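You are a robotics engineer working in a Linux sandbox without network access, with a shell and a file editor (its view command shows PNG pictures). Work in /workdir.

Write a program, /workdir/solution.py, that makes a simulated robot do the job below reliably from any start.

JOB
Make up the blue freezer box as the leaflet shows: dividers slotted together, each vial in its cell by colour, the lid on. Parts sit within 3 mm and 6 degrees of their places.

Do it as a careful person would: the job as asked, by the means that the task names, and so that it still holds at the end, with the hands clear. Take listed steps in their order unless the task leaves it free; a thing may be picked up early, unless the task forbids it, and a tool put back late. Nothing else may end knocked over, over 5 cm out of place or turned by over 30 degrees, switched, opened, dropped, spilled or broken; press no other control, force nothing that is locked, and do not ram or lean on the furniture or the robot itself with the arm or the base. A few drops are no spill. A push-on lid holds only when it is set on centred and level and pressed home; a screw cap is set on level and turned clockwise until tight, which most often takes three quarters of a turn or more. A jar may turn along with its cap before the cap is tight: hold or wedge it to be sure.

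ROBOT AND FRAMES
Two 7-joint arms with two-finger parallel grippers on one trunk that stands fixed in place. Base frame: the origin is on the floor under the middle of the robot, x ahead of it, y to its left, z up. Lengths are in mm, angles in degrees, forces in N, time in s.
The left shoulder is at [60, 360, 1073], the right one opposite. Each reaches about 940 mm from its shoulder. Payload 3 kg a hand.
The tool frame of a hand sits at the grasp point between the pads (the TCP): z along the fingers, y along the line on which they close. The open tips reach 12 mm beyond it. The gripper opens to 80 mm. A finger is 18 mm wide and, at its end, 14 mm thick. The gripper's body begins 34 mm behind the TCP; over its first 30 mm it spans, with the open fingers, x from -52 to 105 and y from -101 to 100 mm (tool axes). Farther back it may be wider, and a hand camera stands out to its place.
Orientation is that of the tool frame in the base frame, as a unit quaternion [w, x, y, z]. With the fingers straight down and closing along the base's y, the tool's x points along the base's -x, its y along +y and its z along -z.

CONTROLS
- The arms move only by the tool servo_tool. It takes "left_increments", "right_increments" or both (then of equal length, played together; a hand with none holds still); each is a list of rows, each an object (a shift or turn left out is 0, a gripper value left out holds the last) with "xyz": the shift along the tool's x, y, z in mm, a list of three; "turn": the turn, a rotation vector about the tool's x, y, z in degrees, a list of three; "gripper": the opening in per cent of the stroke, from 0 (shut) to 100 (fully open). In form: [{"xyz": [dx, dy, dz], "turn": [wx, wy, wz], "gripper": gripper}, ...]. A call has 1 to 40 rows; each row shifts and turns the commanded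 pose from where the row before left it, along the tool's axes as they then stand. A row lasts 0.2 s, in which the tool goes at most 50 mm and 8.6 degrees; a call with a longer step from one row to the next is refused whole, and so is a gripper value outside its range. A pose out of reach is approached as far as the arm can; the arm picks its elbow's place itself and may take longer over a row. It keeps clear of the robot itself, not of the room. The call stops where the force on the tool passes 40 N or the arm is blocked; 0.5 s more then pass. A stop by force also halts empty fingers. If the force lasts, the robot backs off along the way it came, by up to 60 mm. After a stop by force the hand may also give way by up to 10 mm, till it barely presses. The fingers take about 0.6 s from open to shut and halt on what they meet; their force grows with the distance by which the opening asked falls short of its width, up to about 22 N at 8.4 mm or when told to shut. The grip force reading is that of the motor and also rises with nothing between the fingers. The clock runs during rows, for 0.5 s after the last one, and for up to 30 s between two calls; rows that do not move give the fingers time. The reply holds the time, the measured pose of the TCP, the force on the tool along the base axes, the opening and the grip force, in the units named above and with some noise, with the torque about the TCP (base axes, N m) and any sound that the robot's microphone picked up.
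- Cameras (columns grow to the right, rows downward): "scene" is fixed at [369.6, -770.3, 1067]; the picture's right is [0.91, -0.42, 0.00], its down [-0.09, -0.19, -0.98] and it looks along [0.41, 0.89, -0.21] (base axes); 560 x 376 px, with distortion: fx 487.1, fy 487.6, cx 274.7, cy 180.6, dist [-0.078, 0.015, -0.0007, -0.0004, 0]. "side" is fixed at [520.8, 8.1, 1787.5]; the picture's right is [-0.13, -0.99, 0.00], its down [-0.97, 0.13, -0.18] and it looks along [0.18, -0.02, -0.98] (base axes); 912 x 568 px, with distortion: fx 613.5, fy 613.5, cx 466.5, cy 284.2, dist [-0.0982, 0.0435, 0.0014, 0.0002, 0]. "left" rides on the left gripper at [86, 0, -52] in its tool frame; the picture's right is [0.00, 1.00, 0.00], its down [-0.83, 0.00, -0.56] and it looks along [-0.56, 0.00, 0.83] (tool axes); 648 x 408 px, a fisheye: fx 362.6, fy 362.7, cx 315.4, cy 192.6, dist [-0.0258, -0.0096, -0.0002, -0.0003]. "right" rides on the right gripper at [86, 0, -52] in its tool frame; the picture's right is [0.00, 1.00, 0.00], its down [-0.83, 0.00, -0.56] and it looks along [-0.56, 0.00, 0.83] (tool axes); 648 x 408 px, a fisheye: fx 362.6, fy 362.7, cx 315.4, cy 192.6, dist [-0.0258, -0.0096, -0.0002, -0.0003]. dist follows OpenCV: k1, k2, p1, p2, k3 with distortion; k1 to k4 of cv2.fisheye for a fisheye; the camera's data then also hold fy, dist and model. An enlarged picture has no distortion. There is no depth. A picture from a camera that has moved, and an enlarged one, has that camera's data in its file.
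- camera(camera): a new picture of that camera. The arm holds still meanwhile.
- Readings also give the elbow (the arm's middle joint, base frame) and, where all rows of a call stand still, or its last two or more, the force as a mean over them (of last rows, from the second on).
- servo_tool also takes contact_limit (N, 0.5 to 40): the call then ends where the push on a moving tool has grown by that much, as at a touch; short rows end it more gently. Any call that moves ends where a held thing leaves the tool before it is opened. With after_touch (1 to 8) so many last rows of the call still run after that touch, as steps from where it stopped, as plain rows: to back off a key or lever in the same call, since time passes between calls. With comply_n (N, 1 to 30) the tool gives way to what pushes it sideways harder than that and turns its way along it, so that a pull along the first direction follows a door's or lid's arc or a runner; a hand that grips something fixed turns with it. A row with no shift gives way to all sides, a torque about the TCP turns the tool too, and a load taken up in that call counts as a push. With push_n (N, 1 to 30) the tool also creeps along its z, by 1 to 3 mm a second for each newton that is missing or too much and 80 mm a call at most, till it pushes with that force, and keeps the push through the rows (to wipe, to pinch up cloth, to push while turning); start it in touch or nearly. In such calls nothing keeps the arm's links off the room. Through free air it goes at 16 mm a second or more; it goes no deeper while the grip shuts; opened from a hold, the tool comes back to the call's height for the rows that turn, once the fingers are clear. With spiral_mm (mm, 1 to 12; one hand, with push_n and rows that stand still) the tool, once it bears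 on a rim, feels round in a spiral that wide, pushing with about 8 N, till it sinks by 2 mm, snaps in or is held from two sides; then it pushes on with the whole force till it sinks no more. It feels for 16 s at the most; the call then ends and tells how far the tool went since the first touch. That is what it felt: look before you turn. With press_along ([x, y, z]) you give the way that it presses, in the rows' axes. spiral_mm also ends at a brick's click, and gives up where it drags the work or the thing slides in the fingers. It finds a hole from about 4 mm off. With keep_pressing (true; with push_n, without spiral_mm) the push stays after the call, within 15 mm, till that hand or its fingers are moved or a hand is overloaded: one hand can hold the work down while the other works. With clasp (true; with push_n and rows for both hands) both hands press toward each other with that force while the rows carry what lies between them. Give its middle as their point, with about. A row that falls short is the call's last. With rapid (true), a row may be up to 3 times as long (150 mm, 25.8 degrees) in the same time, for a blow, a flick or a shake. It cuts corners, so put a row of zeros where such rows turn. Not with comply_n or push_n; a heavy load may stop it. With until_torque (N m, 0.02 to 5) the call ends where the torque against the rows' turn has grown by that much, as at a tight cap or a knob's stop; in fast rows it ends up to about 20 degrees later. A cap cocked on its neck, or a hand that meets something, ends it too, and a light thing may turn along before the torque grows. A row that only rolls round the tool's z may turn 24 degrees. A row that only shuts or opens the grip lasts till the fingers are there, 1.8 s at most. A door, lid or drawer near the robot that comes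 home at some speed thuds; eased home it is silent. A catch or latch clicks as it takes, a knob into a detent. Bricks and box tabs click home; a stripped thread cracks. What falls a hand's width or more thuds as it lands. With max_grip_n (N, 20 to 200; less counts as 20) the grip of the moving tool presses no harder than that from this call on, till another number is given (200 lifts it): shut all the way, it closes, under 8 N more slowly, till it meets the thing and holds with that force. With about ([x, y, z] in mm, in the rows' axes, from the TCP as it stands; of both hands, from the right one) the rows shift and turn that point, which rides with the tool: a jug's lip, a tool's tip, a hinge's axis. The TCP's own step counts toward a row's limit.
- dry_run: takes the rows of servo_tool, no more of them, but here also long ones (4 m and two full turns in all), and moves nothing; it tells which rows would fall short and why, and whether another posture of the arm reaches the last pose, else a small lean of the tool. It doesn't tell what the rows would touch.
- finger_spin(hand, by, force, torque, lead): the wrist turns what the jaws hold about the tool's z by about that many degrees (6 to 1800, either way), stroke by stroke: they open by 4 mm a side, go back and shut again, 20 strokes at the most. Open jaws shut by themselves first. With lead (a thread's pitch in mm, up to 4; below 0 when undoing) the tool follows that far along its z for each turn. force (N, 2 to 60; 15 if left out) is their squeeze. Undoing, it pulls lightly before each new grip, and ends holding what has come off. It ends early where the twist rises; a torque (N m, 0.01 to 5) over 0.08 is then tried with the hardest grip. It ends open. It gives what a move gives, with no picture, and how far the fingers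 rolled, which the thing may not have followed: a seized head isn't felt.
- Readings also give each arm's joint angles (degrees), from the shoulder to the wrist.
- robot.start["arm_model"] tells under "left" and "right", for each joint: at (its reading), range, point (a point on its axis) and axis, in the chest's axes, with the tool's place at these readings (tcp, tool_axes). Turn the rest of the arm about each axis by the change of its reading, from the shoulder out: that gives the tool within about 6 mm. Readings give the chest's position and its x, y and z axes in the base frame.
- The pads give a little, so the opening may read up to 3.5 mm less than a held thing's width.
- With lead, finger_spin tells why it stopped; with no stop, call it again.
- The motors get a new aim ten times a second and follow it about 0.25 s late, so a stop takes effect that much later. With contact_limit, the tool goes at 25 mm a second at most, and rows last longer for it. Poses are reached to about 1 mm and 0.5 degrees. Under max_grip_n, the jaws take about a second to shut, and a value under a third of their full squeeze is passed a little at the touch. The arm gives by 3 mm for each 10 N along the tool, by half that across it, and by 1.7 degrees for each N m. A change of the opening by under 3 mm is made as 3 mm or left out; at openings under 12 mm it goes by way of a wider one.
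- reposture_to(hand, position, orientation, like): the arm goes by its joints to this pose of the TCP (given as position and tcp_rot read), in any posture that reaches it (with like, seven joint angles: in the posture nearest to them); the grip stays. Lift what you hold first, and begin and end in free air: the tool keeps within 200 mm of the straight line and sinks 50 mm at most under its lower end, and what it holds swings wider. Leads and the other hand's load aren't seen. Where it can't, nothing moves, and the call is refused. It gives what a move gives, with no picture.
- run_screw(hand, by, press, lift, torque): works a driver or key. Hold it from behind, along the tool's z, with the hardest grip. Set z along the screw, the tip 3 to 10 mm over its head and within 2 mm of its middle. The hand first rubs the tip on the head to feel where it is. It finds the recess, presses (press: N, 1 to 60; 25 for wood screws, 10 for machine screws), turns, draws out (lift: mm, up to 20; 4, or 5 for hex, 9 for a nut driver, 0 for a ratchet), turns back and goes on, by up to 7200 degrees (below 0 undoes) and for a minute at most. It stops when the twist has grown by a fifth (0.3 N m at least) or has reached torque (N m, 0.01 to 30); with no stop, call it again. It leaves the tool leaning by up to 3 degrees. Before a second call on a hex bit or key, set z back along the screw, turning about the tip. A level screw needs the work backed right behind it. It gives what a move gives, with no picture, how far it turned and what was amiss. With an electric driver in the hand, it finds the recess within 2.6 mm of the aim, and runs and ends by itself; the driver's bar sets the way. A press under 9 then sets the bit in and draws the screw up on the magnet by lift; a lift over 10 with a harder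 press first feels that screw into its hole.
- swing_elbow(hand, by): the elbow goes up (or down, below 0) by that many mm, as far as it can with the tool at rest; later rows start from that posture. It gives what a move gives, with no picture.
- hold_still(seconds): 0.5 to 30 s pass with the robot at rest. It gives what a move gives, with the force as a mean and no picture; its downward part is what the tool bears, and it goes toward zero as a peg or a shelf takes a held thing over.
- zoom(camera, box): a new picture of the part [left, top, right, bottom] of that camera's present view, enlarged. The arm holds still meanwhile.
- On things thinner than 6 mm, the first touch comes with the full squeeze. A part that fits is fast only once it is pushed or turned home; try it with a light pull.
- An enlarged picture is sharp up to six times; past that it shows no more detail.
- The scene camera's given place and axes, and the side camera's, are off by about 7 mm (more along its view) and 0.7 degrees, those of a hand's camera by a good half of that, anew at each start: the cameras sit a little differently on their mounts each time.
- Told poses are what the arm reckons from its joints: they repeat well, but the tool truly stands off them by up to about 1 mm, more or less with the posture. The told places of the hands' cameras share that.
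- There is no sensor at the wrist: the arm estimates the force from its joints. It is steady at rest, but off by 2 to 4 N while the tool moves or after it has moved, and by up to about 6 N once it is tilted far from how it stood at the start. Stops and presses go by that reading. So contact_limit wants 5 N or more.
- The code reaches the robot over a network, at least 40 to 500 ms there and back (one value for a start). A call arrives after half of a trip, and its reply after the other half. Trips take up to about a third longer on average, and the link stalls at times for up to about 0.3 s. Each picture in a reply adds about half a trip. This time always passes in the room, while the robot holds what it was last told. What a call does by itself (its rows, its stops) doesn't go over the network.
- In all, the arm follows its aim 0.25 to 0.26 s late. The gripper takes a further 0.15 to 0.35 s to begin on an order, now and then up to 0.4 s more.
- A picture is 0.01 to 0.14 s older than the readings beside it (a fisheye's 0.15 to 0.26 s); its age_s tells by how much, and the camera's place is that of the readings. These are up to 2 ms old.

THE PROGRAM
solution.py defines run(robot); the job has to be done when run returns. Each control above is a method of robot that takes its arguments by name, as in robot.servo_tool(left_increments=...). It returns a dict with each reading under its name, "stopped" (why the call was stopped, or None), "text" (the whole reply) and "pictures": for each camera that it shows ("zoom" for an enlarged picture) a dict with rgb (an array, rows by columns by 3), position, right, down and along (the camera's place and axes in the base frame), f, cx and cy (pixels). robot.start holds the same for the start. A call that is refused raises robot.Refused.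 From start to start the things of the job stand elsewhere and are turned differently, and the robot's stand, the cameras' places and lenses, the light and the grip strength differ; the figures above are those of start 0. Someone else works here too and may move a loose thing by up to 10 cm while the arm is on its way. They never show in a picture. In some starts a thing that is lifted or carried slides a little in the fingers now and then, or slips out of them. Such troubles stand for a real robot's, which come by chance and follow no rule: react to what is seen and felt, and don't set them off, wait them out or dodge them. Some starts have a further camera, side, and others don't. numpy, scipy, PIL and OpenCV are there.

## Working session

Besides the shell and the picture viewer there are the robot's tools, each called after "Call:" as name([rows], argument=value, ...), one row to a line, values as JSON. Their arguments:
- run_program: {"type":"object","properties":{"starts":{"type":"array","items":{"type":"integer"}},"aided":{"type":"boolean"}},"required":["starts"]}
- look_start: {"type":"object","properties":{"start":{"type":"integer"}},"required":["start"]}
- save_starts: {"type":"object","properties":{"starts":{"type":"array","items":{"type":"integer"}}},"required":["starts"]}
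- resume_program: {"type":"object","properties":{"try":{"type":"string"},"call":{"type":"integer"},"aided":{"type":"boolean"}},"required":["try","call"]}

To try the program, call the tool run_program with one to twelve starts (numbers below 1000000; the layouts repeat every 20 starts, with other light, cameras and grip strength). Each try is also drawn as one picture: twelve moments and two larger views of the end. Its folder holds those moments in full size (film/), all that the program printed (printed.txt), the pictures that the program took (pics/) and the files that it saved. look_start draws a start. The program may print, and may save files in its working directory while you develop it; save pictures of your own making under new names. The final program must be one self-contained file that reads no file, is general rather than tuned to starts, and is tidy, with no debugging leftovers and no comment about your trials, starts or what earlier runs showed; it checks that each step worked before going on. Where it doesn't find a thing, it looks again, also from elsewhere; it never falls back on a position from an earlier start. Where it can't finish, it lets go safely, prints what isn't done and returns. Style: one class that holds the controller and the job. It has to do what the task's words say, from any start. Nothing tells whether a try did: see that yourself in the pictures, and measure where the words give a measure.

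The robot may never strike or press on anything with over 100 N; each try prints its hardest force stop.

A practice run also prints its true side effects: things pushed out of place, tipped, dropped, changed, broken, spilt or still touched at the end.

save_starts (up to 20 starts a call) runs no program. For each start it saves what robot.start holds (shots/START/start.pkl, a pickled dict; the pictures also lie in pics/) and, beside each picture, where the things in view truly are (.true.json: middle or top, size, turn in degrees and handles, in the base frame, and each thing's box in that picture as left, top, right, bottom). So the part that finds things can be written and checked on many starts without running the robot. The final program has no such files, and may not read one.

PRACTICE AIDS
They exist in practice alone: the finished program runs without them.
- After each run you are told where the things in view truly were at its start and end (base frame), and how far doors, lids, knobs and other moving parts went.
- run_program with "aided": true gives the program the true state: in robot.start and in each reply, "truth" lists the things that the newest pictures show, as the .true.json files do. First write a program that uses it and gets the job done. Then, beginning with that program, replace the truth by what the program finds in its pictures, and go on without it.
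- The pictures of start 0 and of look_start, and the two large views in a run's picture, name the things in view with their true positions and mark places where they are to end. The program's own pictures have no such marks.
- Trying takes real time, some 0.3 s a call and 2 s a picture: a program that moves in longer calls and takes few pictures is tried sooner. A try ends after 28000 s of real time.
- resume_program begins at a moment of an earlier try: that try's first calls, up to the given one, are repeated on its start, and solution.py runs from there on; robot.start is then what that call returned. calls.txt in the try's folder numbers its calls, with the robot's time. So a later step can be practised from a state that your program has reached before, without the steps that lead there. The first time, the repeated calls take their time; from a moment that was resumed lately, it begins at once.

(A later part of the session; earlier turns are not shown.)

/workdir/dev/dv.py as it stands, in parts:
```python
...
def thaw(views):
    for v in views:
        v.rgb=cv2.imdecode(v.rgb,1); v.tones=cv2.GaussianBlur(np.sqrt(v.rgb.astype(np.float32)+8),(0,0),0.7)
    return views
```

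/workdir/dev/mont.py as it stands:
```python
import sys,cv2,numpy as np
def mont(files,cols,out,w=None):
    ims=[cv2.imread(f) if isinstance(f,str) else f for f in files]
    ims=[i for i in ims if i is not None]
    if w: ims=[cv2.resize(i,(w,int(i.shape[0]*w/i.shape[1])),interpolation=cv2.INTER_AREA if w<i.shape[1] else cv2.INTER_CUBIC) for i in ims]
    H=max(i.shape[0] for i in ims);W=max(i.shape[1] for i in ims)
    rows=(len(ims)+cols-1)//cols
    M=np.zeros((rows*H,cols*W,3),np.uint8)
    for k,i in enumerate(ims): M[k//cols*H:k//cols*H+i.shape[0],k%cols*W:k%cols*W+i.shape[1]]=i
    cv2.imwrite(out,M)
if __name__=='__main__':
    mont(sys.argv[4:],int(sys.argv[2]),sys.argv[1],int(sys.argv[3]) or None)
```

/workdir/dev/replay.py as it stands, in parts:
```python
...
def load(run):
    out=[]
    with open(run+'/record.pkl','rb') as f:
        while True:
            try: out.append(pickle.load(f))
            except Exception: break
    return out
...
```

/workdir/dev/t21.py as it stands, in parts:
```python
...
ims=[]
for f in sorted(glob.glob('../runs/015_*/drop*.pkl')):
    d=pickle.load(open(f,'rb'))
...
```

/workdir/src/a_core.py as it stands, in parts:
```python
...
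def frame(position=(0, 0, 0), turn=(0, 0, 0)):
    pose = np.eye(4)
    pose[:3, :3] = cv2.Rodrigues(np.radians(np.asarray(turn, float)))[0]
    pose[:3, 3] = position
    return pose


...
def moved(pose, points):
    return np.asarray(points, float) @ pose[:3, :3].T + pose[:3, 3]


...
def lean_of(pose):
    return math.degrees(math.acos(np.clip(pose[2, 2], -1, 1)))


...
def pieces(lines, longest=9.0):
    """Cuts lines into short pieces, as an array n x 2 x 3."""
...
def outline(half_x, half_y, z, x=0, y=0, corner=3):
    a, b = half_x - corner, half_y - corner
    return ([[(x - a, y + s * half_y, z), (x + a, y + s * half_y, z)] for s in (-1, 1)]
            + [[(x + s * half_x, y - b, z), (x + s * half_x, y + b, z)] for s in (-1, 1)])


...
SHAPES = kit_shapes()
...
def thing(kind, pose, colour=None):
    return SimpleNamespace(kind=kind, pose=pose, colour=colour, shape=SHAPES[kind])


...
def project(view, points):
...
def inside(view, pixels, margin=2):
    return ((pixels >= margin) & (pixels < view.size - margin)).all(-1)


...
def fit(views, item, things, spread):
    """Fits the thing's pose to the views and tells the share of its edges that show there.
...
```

View /tmp/m.png

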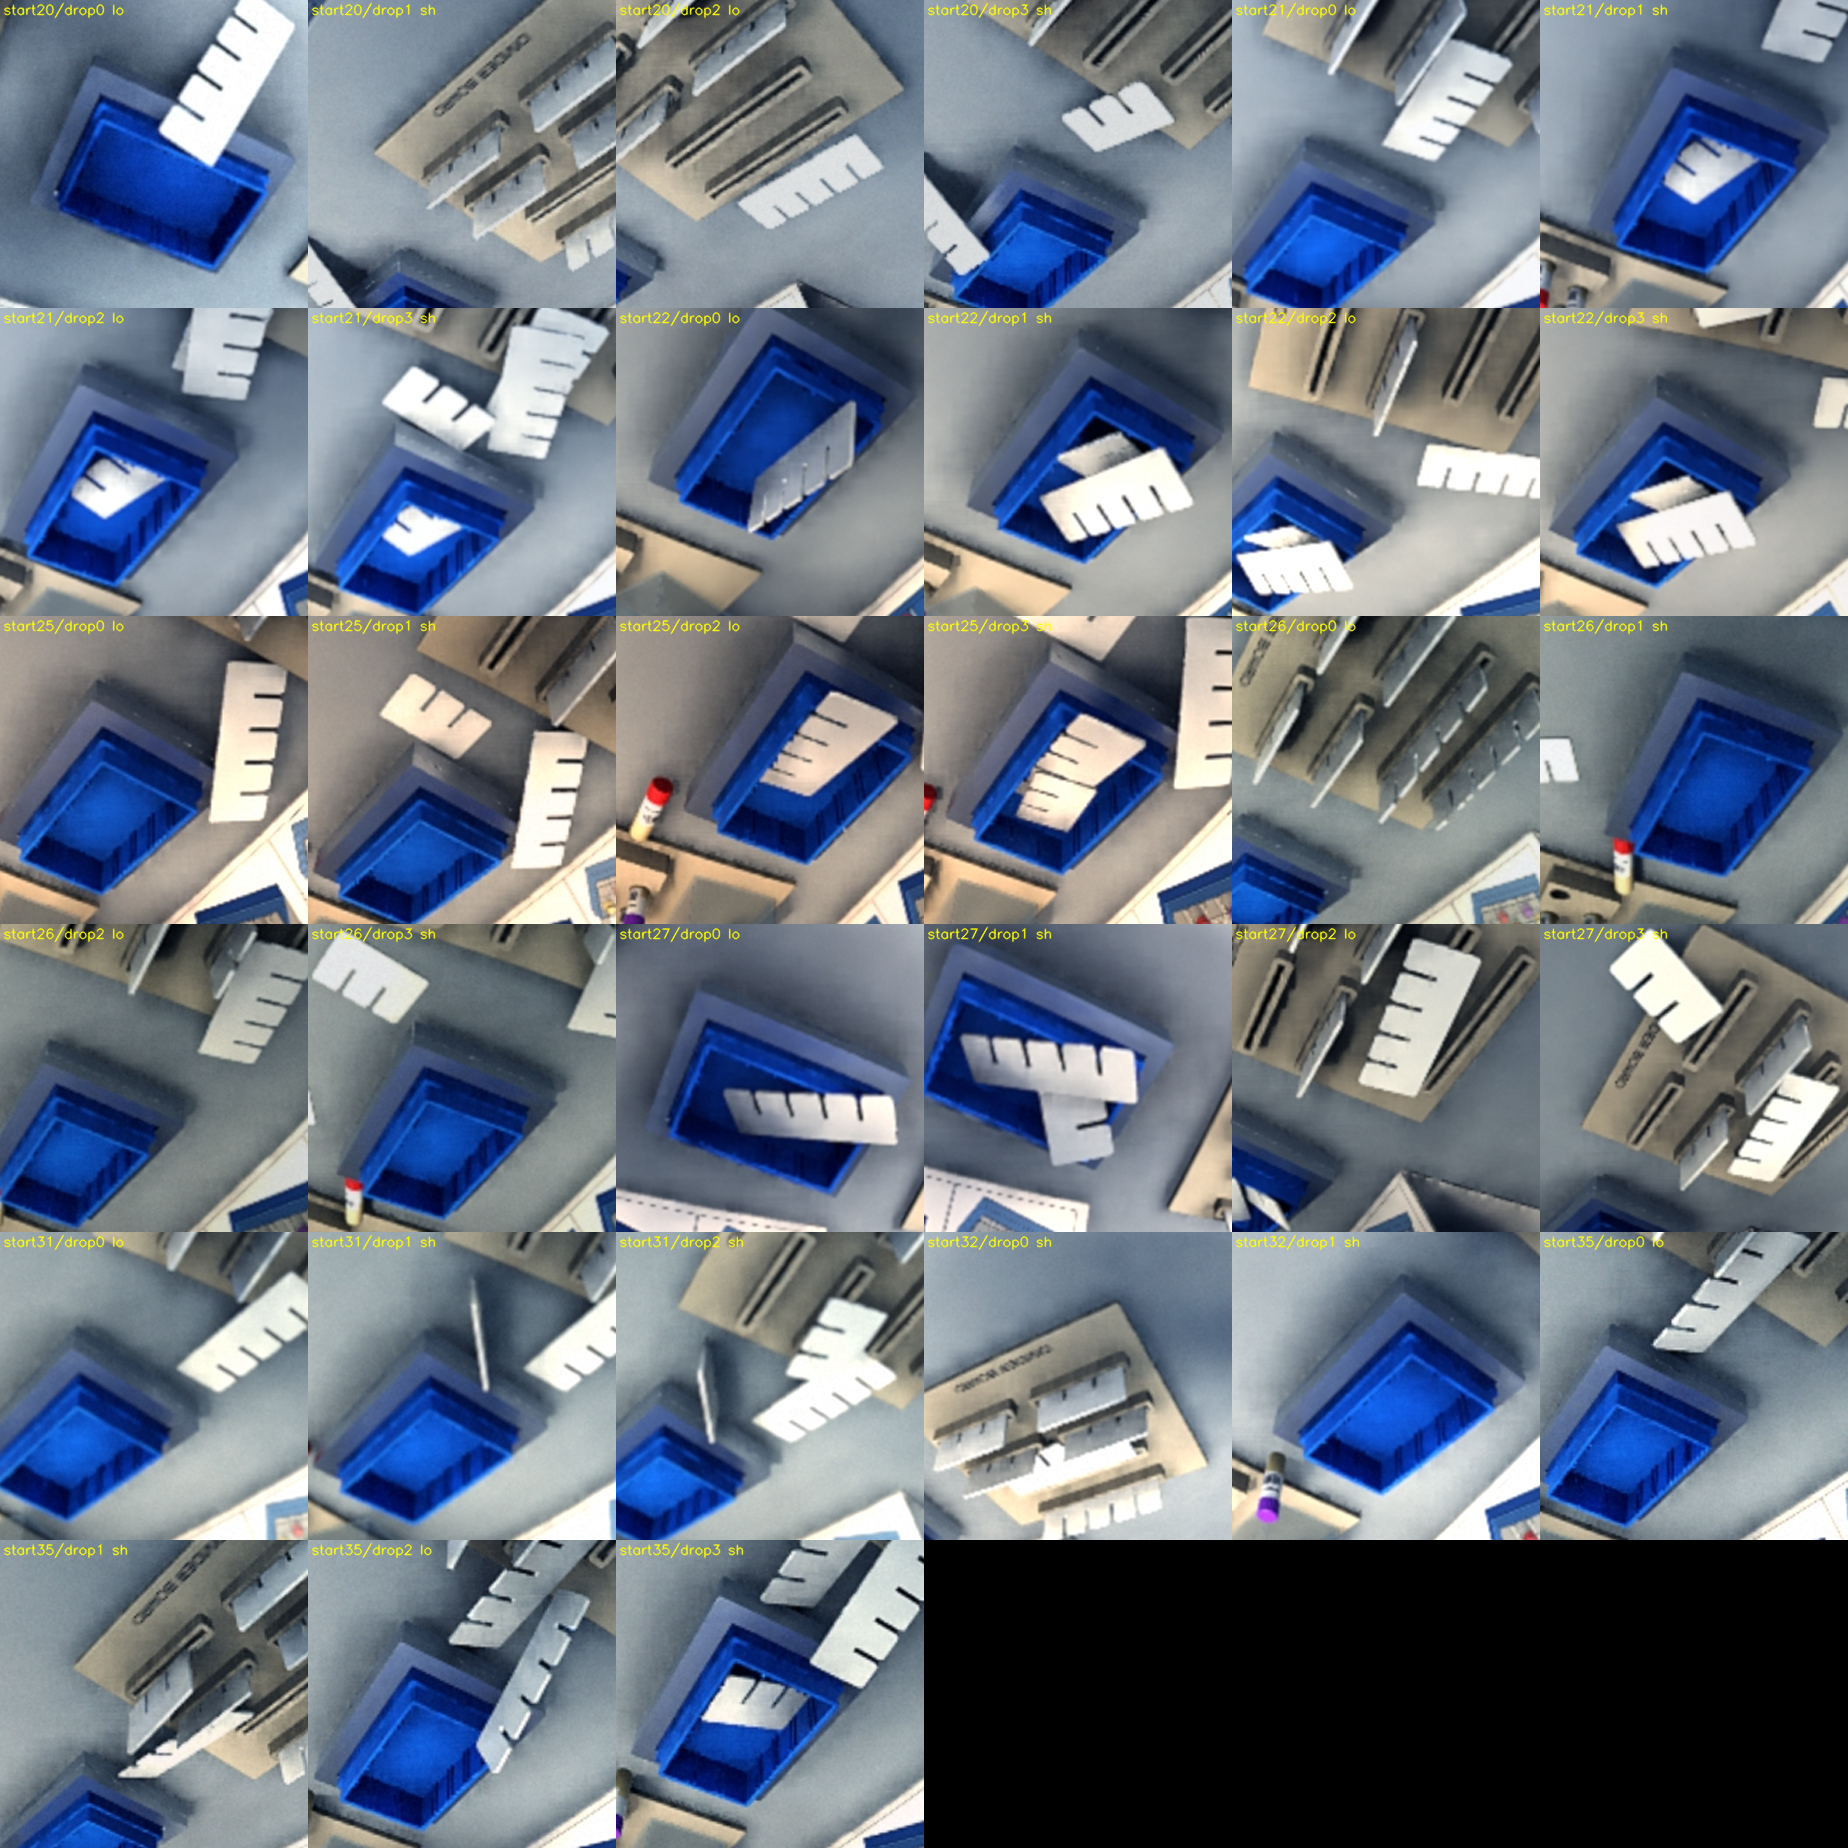

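```bash
cd /workdir/dev; cat > t22.py <<'EOF'
from dv import *
def brightness(rgb): return np.log(rgb.min(-1)+20)/0.12
def face_guesses6(views, half, feature, start, reach, count, tries=16000):
    rim = pieces(outline(*half, 0), max(half) / 2).mean(1)
    outward = np.sign(rim) * (np.abs(rim) > np.r_[half, 1] - 1e-6)
    bands = np.stack([rim + outward * side * min(half) * share for side in (-1, 1) for share in SH])
    maps = [feature(cv2.GaussianBlur(view.rgb.astype(np.float32), (0, 0), 1.2)) for view in views]
    def turns(trials): return Rotation.from_euler("ZYX", trials[..., 3:], degrees=True)
    def score(trials):
        points = np.einsum("nij,bkj->nbki", turns(trials).as_matrix(), bands) + trials[:, None, None, :3]
        total = 0
        for view, values in zip(views, maps):
            pixels = project(view, points)
            column, row = np.moveaxis(np.rint(pixels).clip(0, view.size - 1).astype(int), -1, 0)
            value = values[row, column]
            total += ((value[:, :2] - value[:, 2:]).clip(-1, 1).mean(1) * inside(view, pixels).all(1)).mean(1)
        return total
    random = np.random.default_rng(0)
    trials = start + random.uniform(-1, 1, (tries, 6)) * reach
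    step = np.minimum(np.r_[np.full(3, 0.25*min(half)), 7, 10, 20], reach)
    for keep in (600, 400, 200, 100, 100):
        scores = np.concatenate([score(part) for part in np.array_split(trials, len(trials)//2000+1)])
        order=np.argsort(-scores); 
        _,first=np.unique(np.rint(trials[order[:8*keep],:4]/np.r_[step[:3]*1.5+1e-6,10]),axis=0,return_index=True)
        order=order[np.sort(first)[:keep]]
        trials = best = trials[order]; sc=scores[order]
        trials = np.vstack([best] + [best + random.normal(0, step, best.shape) for _ in range(12)])
        step = step * 0.7
    guesses = []
    for trial,s in zip(best,sc):
        if all(norm((trial - other)[:4] / (8, 8, 12, 20)) > 1 for other,_ in guesses):
            guesses.append((trial,s))
    return [(frame(t[:3], turns(t).as_rotvec(degrees=True)),s/len(views)) for t,s in guesses[:count]]
SH=(0.12,0.35)
files=[f for f in sorted(glob.glob('../runs/015_*/drop*.pkl'))]
seen={}
k=0
for f in files:
    d=pickle.load(open(f,'rb'))
    if 'divider' not in d['kind']: continue
    k+=1
    if k%2!=int(sys.argv[1]): continue
    V=thaw(d['views']); things=[thing(*t) for t in d['things']]; t0=time.time()
    half=SHAPES[d['kind']].solids[0,1,0]
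    G=face_guesses6(V,(half,20),brightness,np.r_[d['where'][:2],d['bench']+25,0,0,0],np.array([130,130,25,90,35,90]),6,60000)
    t1=time.time(); res=[]
    for g,s in G:
        for flip in (90,-90):
            it=thing(d['kind'],g@frame(turn=(flip,0,0))@frame((0,0,-20)))
            q=fit(V,it,things,(5,4,5,10,5,5)); res.append((q,s,it))
    q,s,it=max(res,key=lambda r:r[0]); c=moved(it.pose,(0,0,20))
    T=[t for t in d['truth'] if t['name']==d['kind'] and not (t['tilt']<3 and abs(t['centre'][2]-770)<1.5)]
    print(f[12:-4],d['kind'][:2],f'q={q:.2f} s={s:.2f} rank {[r[2] is it for r in res].index(True)//2}',c.round(0),f'{lean_of(it.pose):.0f}','err',min([norm(c-t['centre']) for t in T]+[999]).__round__(1),[(t['centre'],t['tilt']) for t in T],f'{t1-t0:.0f}+{time.time()-t1:.0f}s',flush=True)
EOF
(python3 t22.py 0 > /tmp/a0 & python3 t22.py 1 > /tmp/a1; wait); cat /tmp/a0 /tmp/a1 | sort | sed 's/\.0//g' | cut -c1-170
```

```text
start20/drop0 lo q=0.81 s=10 rank 0 [682.   4. 767.] 96 err 0.4 [([682, 4, 767], 94)] 2+1s
start20/drop1 sh q=0.75 s=0.72 rank 5 [801. 261. 773.] 179 err 138.3 [([676, 202, 770], 5)] 3+2s
start20/drop2 lo q=0.82 s=0.99 rank 0 [851. 227. 741.] 90 err 1 [([682, 4, 767], 94), ([851, 228, 741], 90)] 3+4s
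start20/drop3 sh q=0.86 s=10 rank 0 [756. 136. 749.] 92 err 0.2 [([676, 202, 770], 5), ([756, 136, 749], 93)] 3+2s
start21/drop0 lo q=0.83 s=0.98 rank 0 [617. 203. 756.] 87 err 0.7 [([617, 202, 756], 88)] 2+4s
start21/drop1 sh q=00 s=0.99 rank 0 [615.  64. 768.] 101 err 5.4 [([616, 65, 763], 90)] 3+0s
start21/drop2 lo q=0.76 s=0.87 rank 1 [620. 191. 756.] 85 err 1.5 [([617, 202, 756], 88), ([621, 190, 756], 85)] 2+3s
start21/drop3 sh q=0.85 s=0.97 rank 2 [581. 148. 747.] 99 err 1.6 [([616, 65, 763], 90), ([582, 148, 746], 101)] 4+1s
start22/drop0 lo q=0.79 s=0.69 rank 1 [729. 106. 798.] 17 err 0.8 [([729, 106, 797], 18)] 2+5s
start22/drop1 sh q=0.81 s=0.80 rank 2 [739. 124. 793.] 115 err 25.7 [([717, 124, 779], 90)] 2+2s
start22/drop2 lo q=0.87 s=10 rank 0 [806. 250. 740.] 89 err 0.6 [([734, 103, 787], 66), ([806, 250, 741], 90)] 2+2s
start22/drop3 sh q=0.85 s=0.99 rank 0 [647. 262. 763.] 94 err 2.1 [([717, 124, 779], 90), ([648, 260, 763], 90)] 2+1s
start25/drop0 lo q=0.84 s=0.84 rank 1 [712. 199. 760.] 98 err 1.6 [([713, 199, 761], 100)] 2+2s
start25/drop1 sh q=0.85 s=0.98 rank 0 [612. 198. 742.] 90 err 1.9 [([614, 198, 741], 90)] 3+1s
start25/drop2 lo q=0.82 s=0.93 rank 0 [658. 128. 783.] 92 err 1.5 [([713, 199, 761], 100), ([659, 127, 783], 90)] 2+4s
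start25/drop3 sh q=0.88 s=0.96 rank 0 [612. 198. 741.] 90 err 2 [([614, 198, 741], 90), ([670, 86, 773], 87)] 2+1s
start26/drop0 lo q=0.79 s=0.58 rank 1 [673. 166. 743.] 102 err 79.7 [([660, 237, 776], 9)] 3+4s
start26/drop1 sh q=0.81 s=0.99 rank 0 [547. -49. 742.] 90 err 1.1 [([547, -50, 741], 90)] 2+1s
start26/drop2 lo q=0.80 s=0.97 rank 0 [707. 172. 757.] 85 err 2.2 [([659, 237, 776], 9), ([706, 172, 759], 86)] 2+2s
start26/drop3 sh q=0.81 s=10 rank 0 [575.  90. 741.] 91 err 0.8 [([547, -50, 741], 90), ([576, 90, 741], 90)] 3+1s
start27/drop0 lo q=0.73 s=0.91 rank 1 [756. -31. 787.] 79 err 1.5 [([756, -31, 786], 78)] 2+3s
start27/drop1 sh q=0.65 s=0.86 rank 0 [766. -62. 779.] 102 err 48.4 [([776, -15, 784], 94)] 3+3s
start27/drop2 lo q=0.86 s=0.99 rank 0 [780. 178. 763.] 92 err 0.4 [([756, -43, 784], 75), ([780, 178, 763], 90)] 2+2s
start27/drop3 sh q=0.86 s=10 rank 0 [647. 217. 753.] 85 err 0.8 [([647, 217, 752], 85), ([776, -15, 784], 94)] 3+1s
start31/drop0 lo q=0.81 s=10 rank 1 [802. 245. 746.] 89 err 2.2 [([803, 245, 748], 91)] 3+3s
start31/drop1 sh q=0.77 s=0.89 rank 0 [801. 268. 749.] 91 err 93 [([734, 204, 760], 0)] 2+3s
start31/drop2 sh q=0.75 s=0.88 rank 2 [762. 290. 759.] 96 err 2.9 [([734, 204, 760], 0), ([763, 290, 762], 100)] 3+2s
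start32/drop0 sh q=0.76 s=0.77 rank 5 [759. 360. 761.] 89 err 32.2 [([736, 430, 770], 6), ([736, 340, 770], 6)] 3+3s
start32/drop1 sh q=0.80 s=0.89 rank 0 [838. 281. 745.] 73 err 2.7 [([839, 280, 747], 72)] 2+1s
start35/drop0 lo q=0.78 s=0.90 rank 0 [655. 191. 760.] 64 err 1.5 [([656, 191, 760], 63)] 2+5s
start35/drop1 sh q=0.82 s=0.72 rank 4 [721. 285. 768.] 5 err 96.1 [([602, 226, 782], 0), ([636, 240, 770], 6)] 2+2s
start35/drop2 lo q=0.81 s=0.84 rank 2 [655. 191. 760.] 63 err 1.2 [([656, 191, 760], 63), ([681, 157, 791], 25)] 3+3s
start35/drop3 sh q=0.86 s=0.99 rank 0 [666.  70. 776.] 86 err 2.1 [([619, 225, 759], 66), ([668, 71, 775], 89)] 2+0s
```

```bash
cd /workdir; ls; cat build.sh; wc -l src/*.py; ls dev runs | head -100
```

```text
build.sh
dev
drop0.pkl
drop1.pkl
drop2.pkl
drop3.pkl
drop4.pkl
drop5.pkl
pics
runs
shots
solution.py
src
src_v1
start0
#!/bin/bash
cd /workdir
if [ "$1" = final ]; then cat src/a_core.py src/b_job.py > solution.py; else cat src/a_core.py src/b_job.py src/z_dev.py $1 > solution.py; fi
python3 -c "import ast;ast.parse(open('/workdir/solution.py').read())"; wc -l solution.py
  806 src/a_core.py
  882 src/b_job.py
   77 src/z_dev.py
 1765 total
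dev:
base.py
cal16.npy
col.py
ctx.sh
data
dv.py
exp_drop.py
g1.py
g2.py
g3.py
g4.py
g5.py
m1.png
m2.png
m3.png
mont.py
plan_all.py
replay.py
summ.py
summ2.py
t1.py
t10.py
t11.py
t12.py
t13.py
t14.py
t15.py
t16.py
t17.py
t18.py
t19.py
t2.py
t20.py
t21.py
t22.py
t3.py
t4.py
t5.py
t6.py
t7.py
t8.py
t9.py
vis.py

runs:
002_start0
003_start16
004_start16
005_start16
006_start16
007_start1
008_start1
009_start1
010_start1
011_start1
012_start0
012_start11
012_start13
012_start14
012_start15
012_start17
012_start19
012_start2
012_start4
012_start5
012_start6
012_start9
013_start0
014_start10
014_start18
014_start3
014_start4
015_start20
015_start21
015_start22
015_start25
015_start26
015_start27
015_start29
015_start31
015_start32
015_start34
015_start35
015_start37
```

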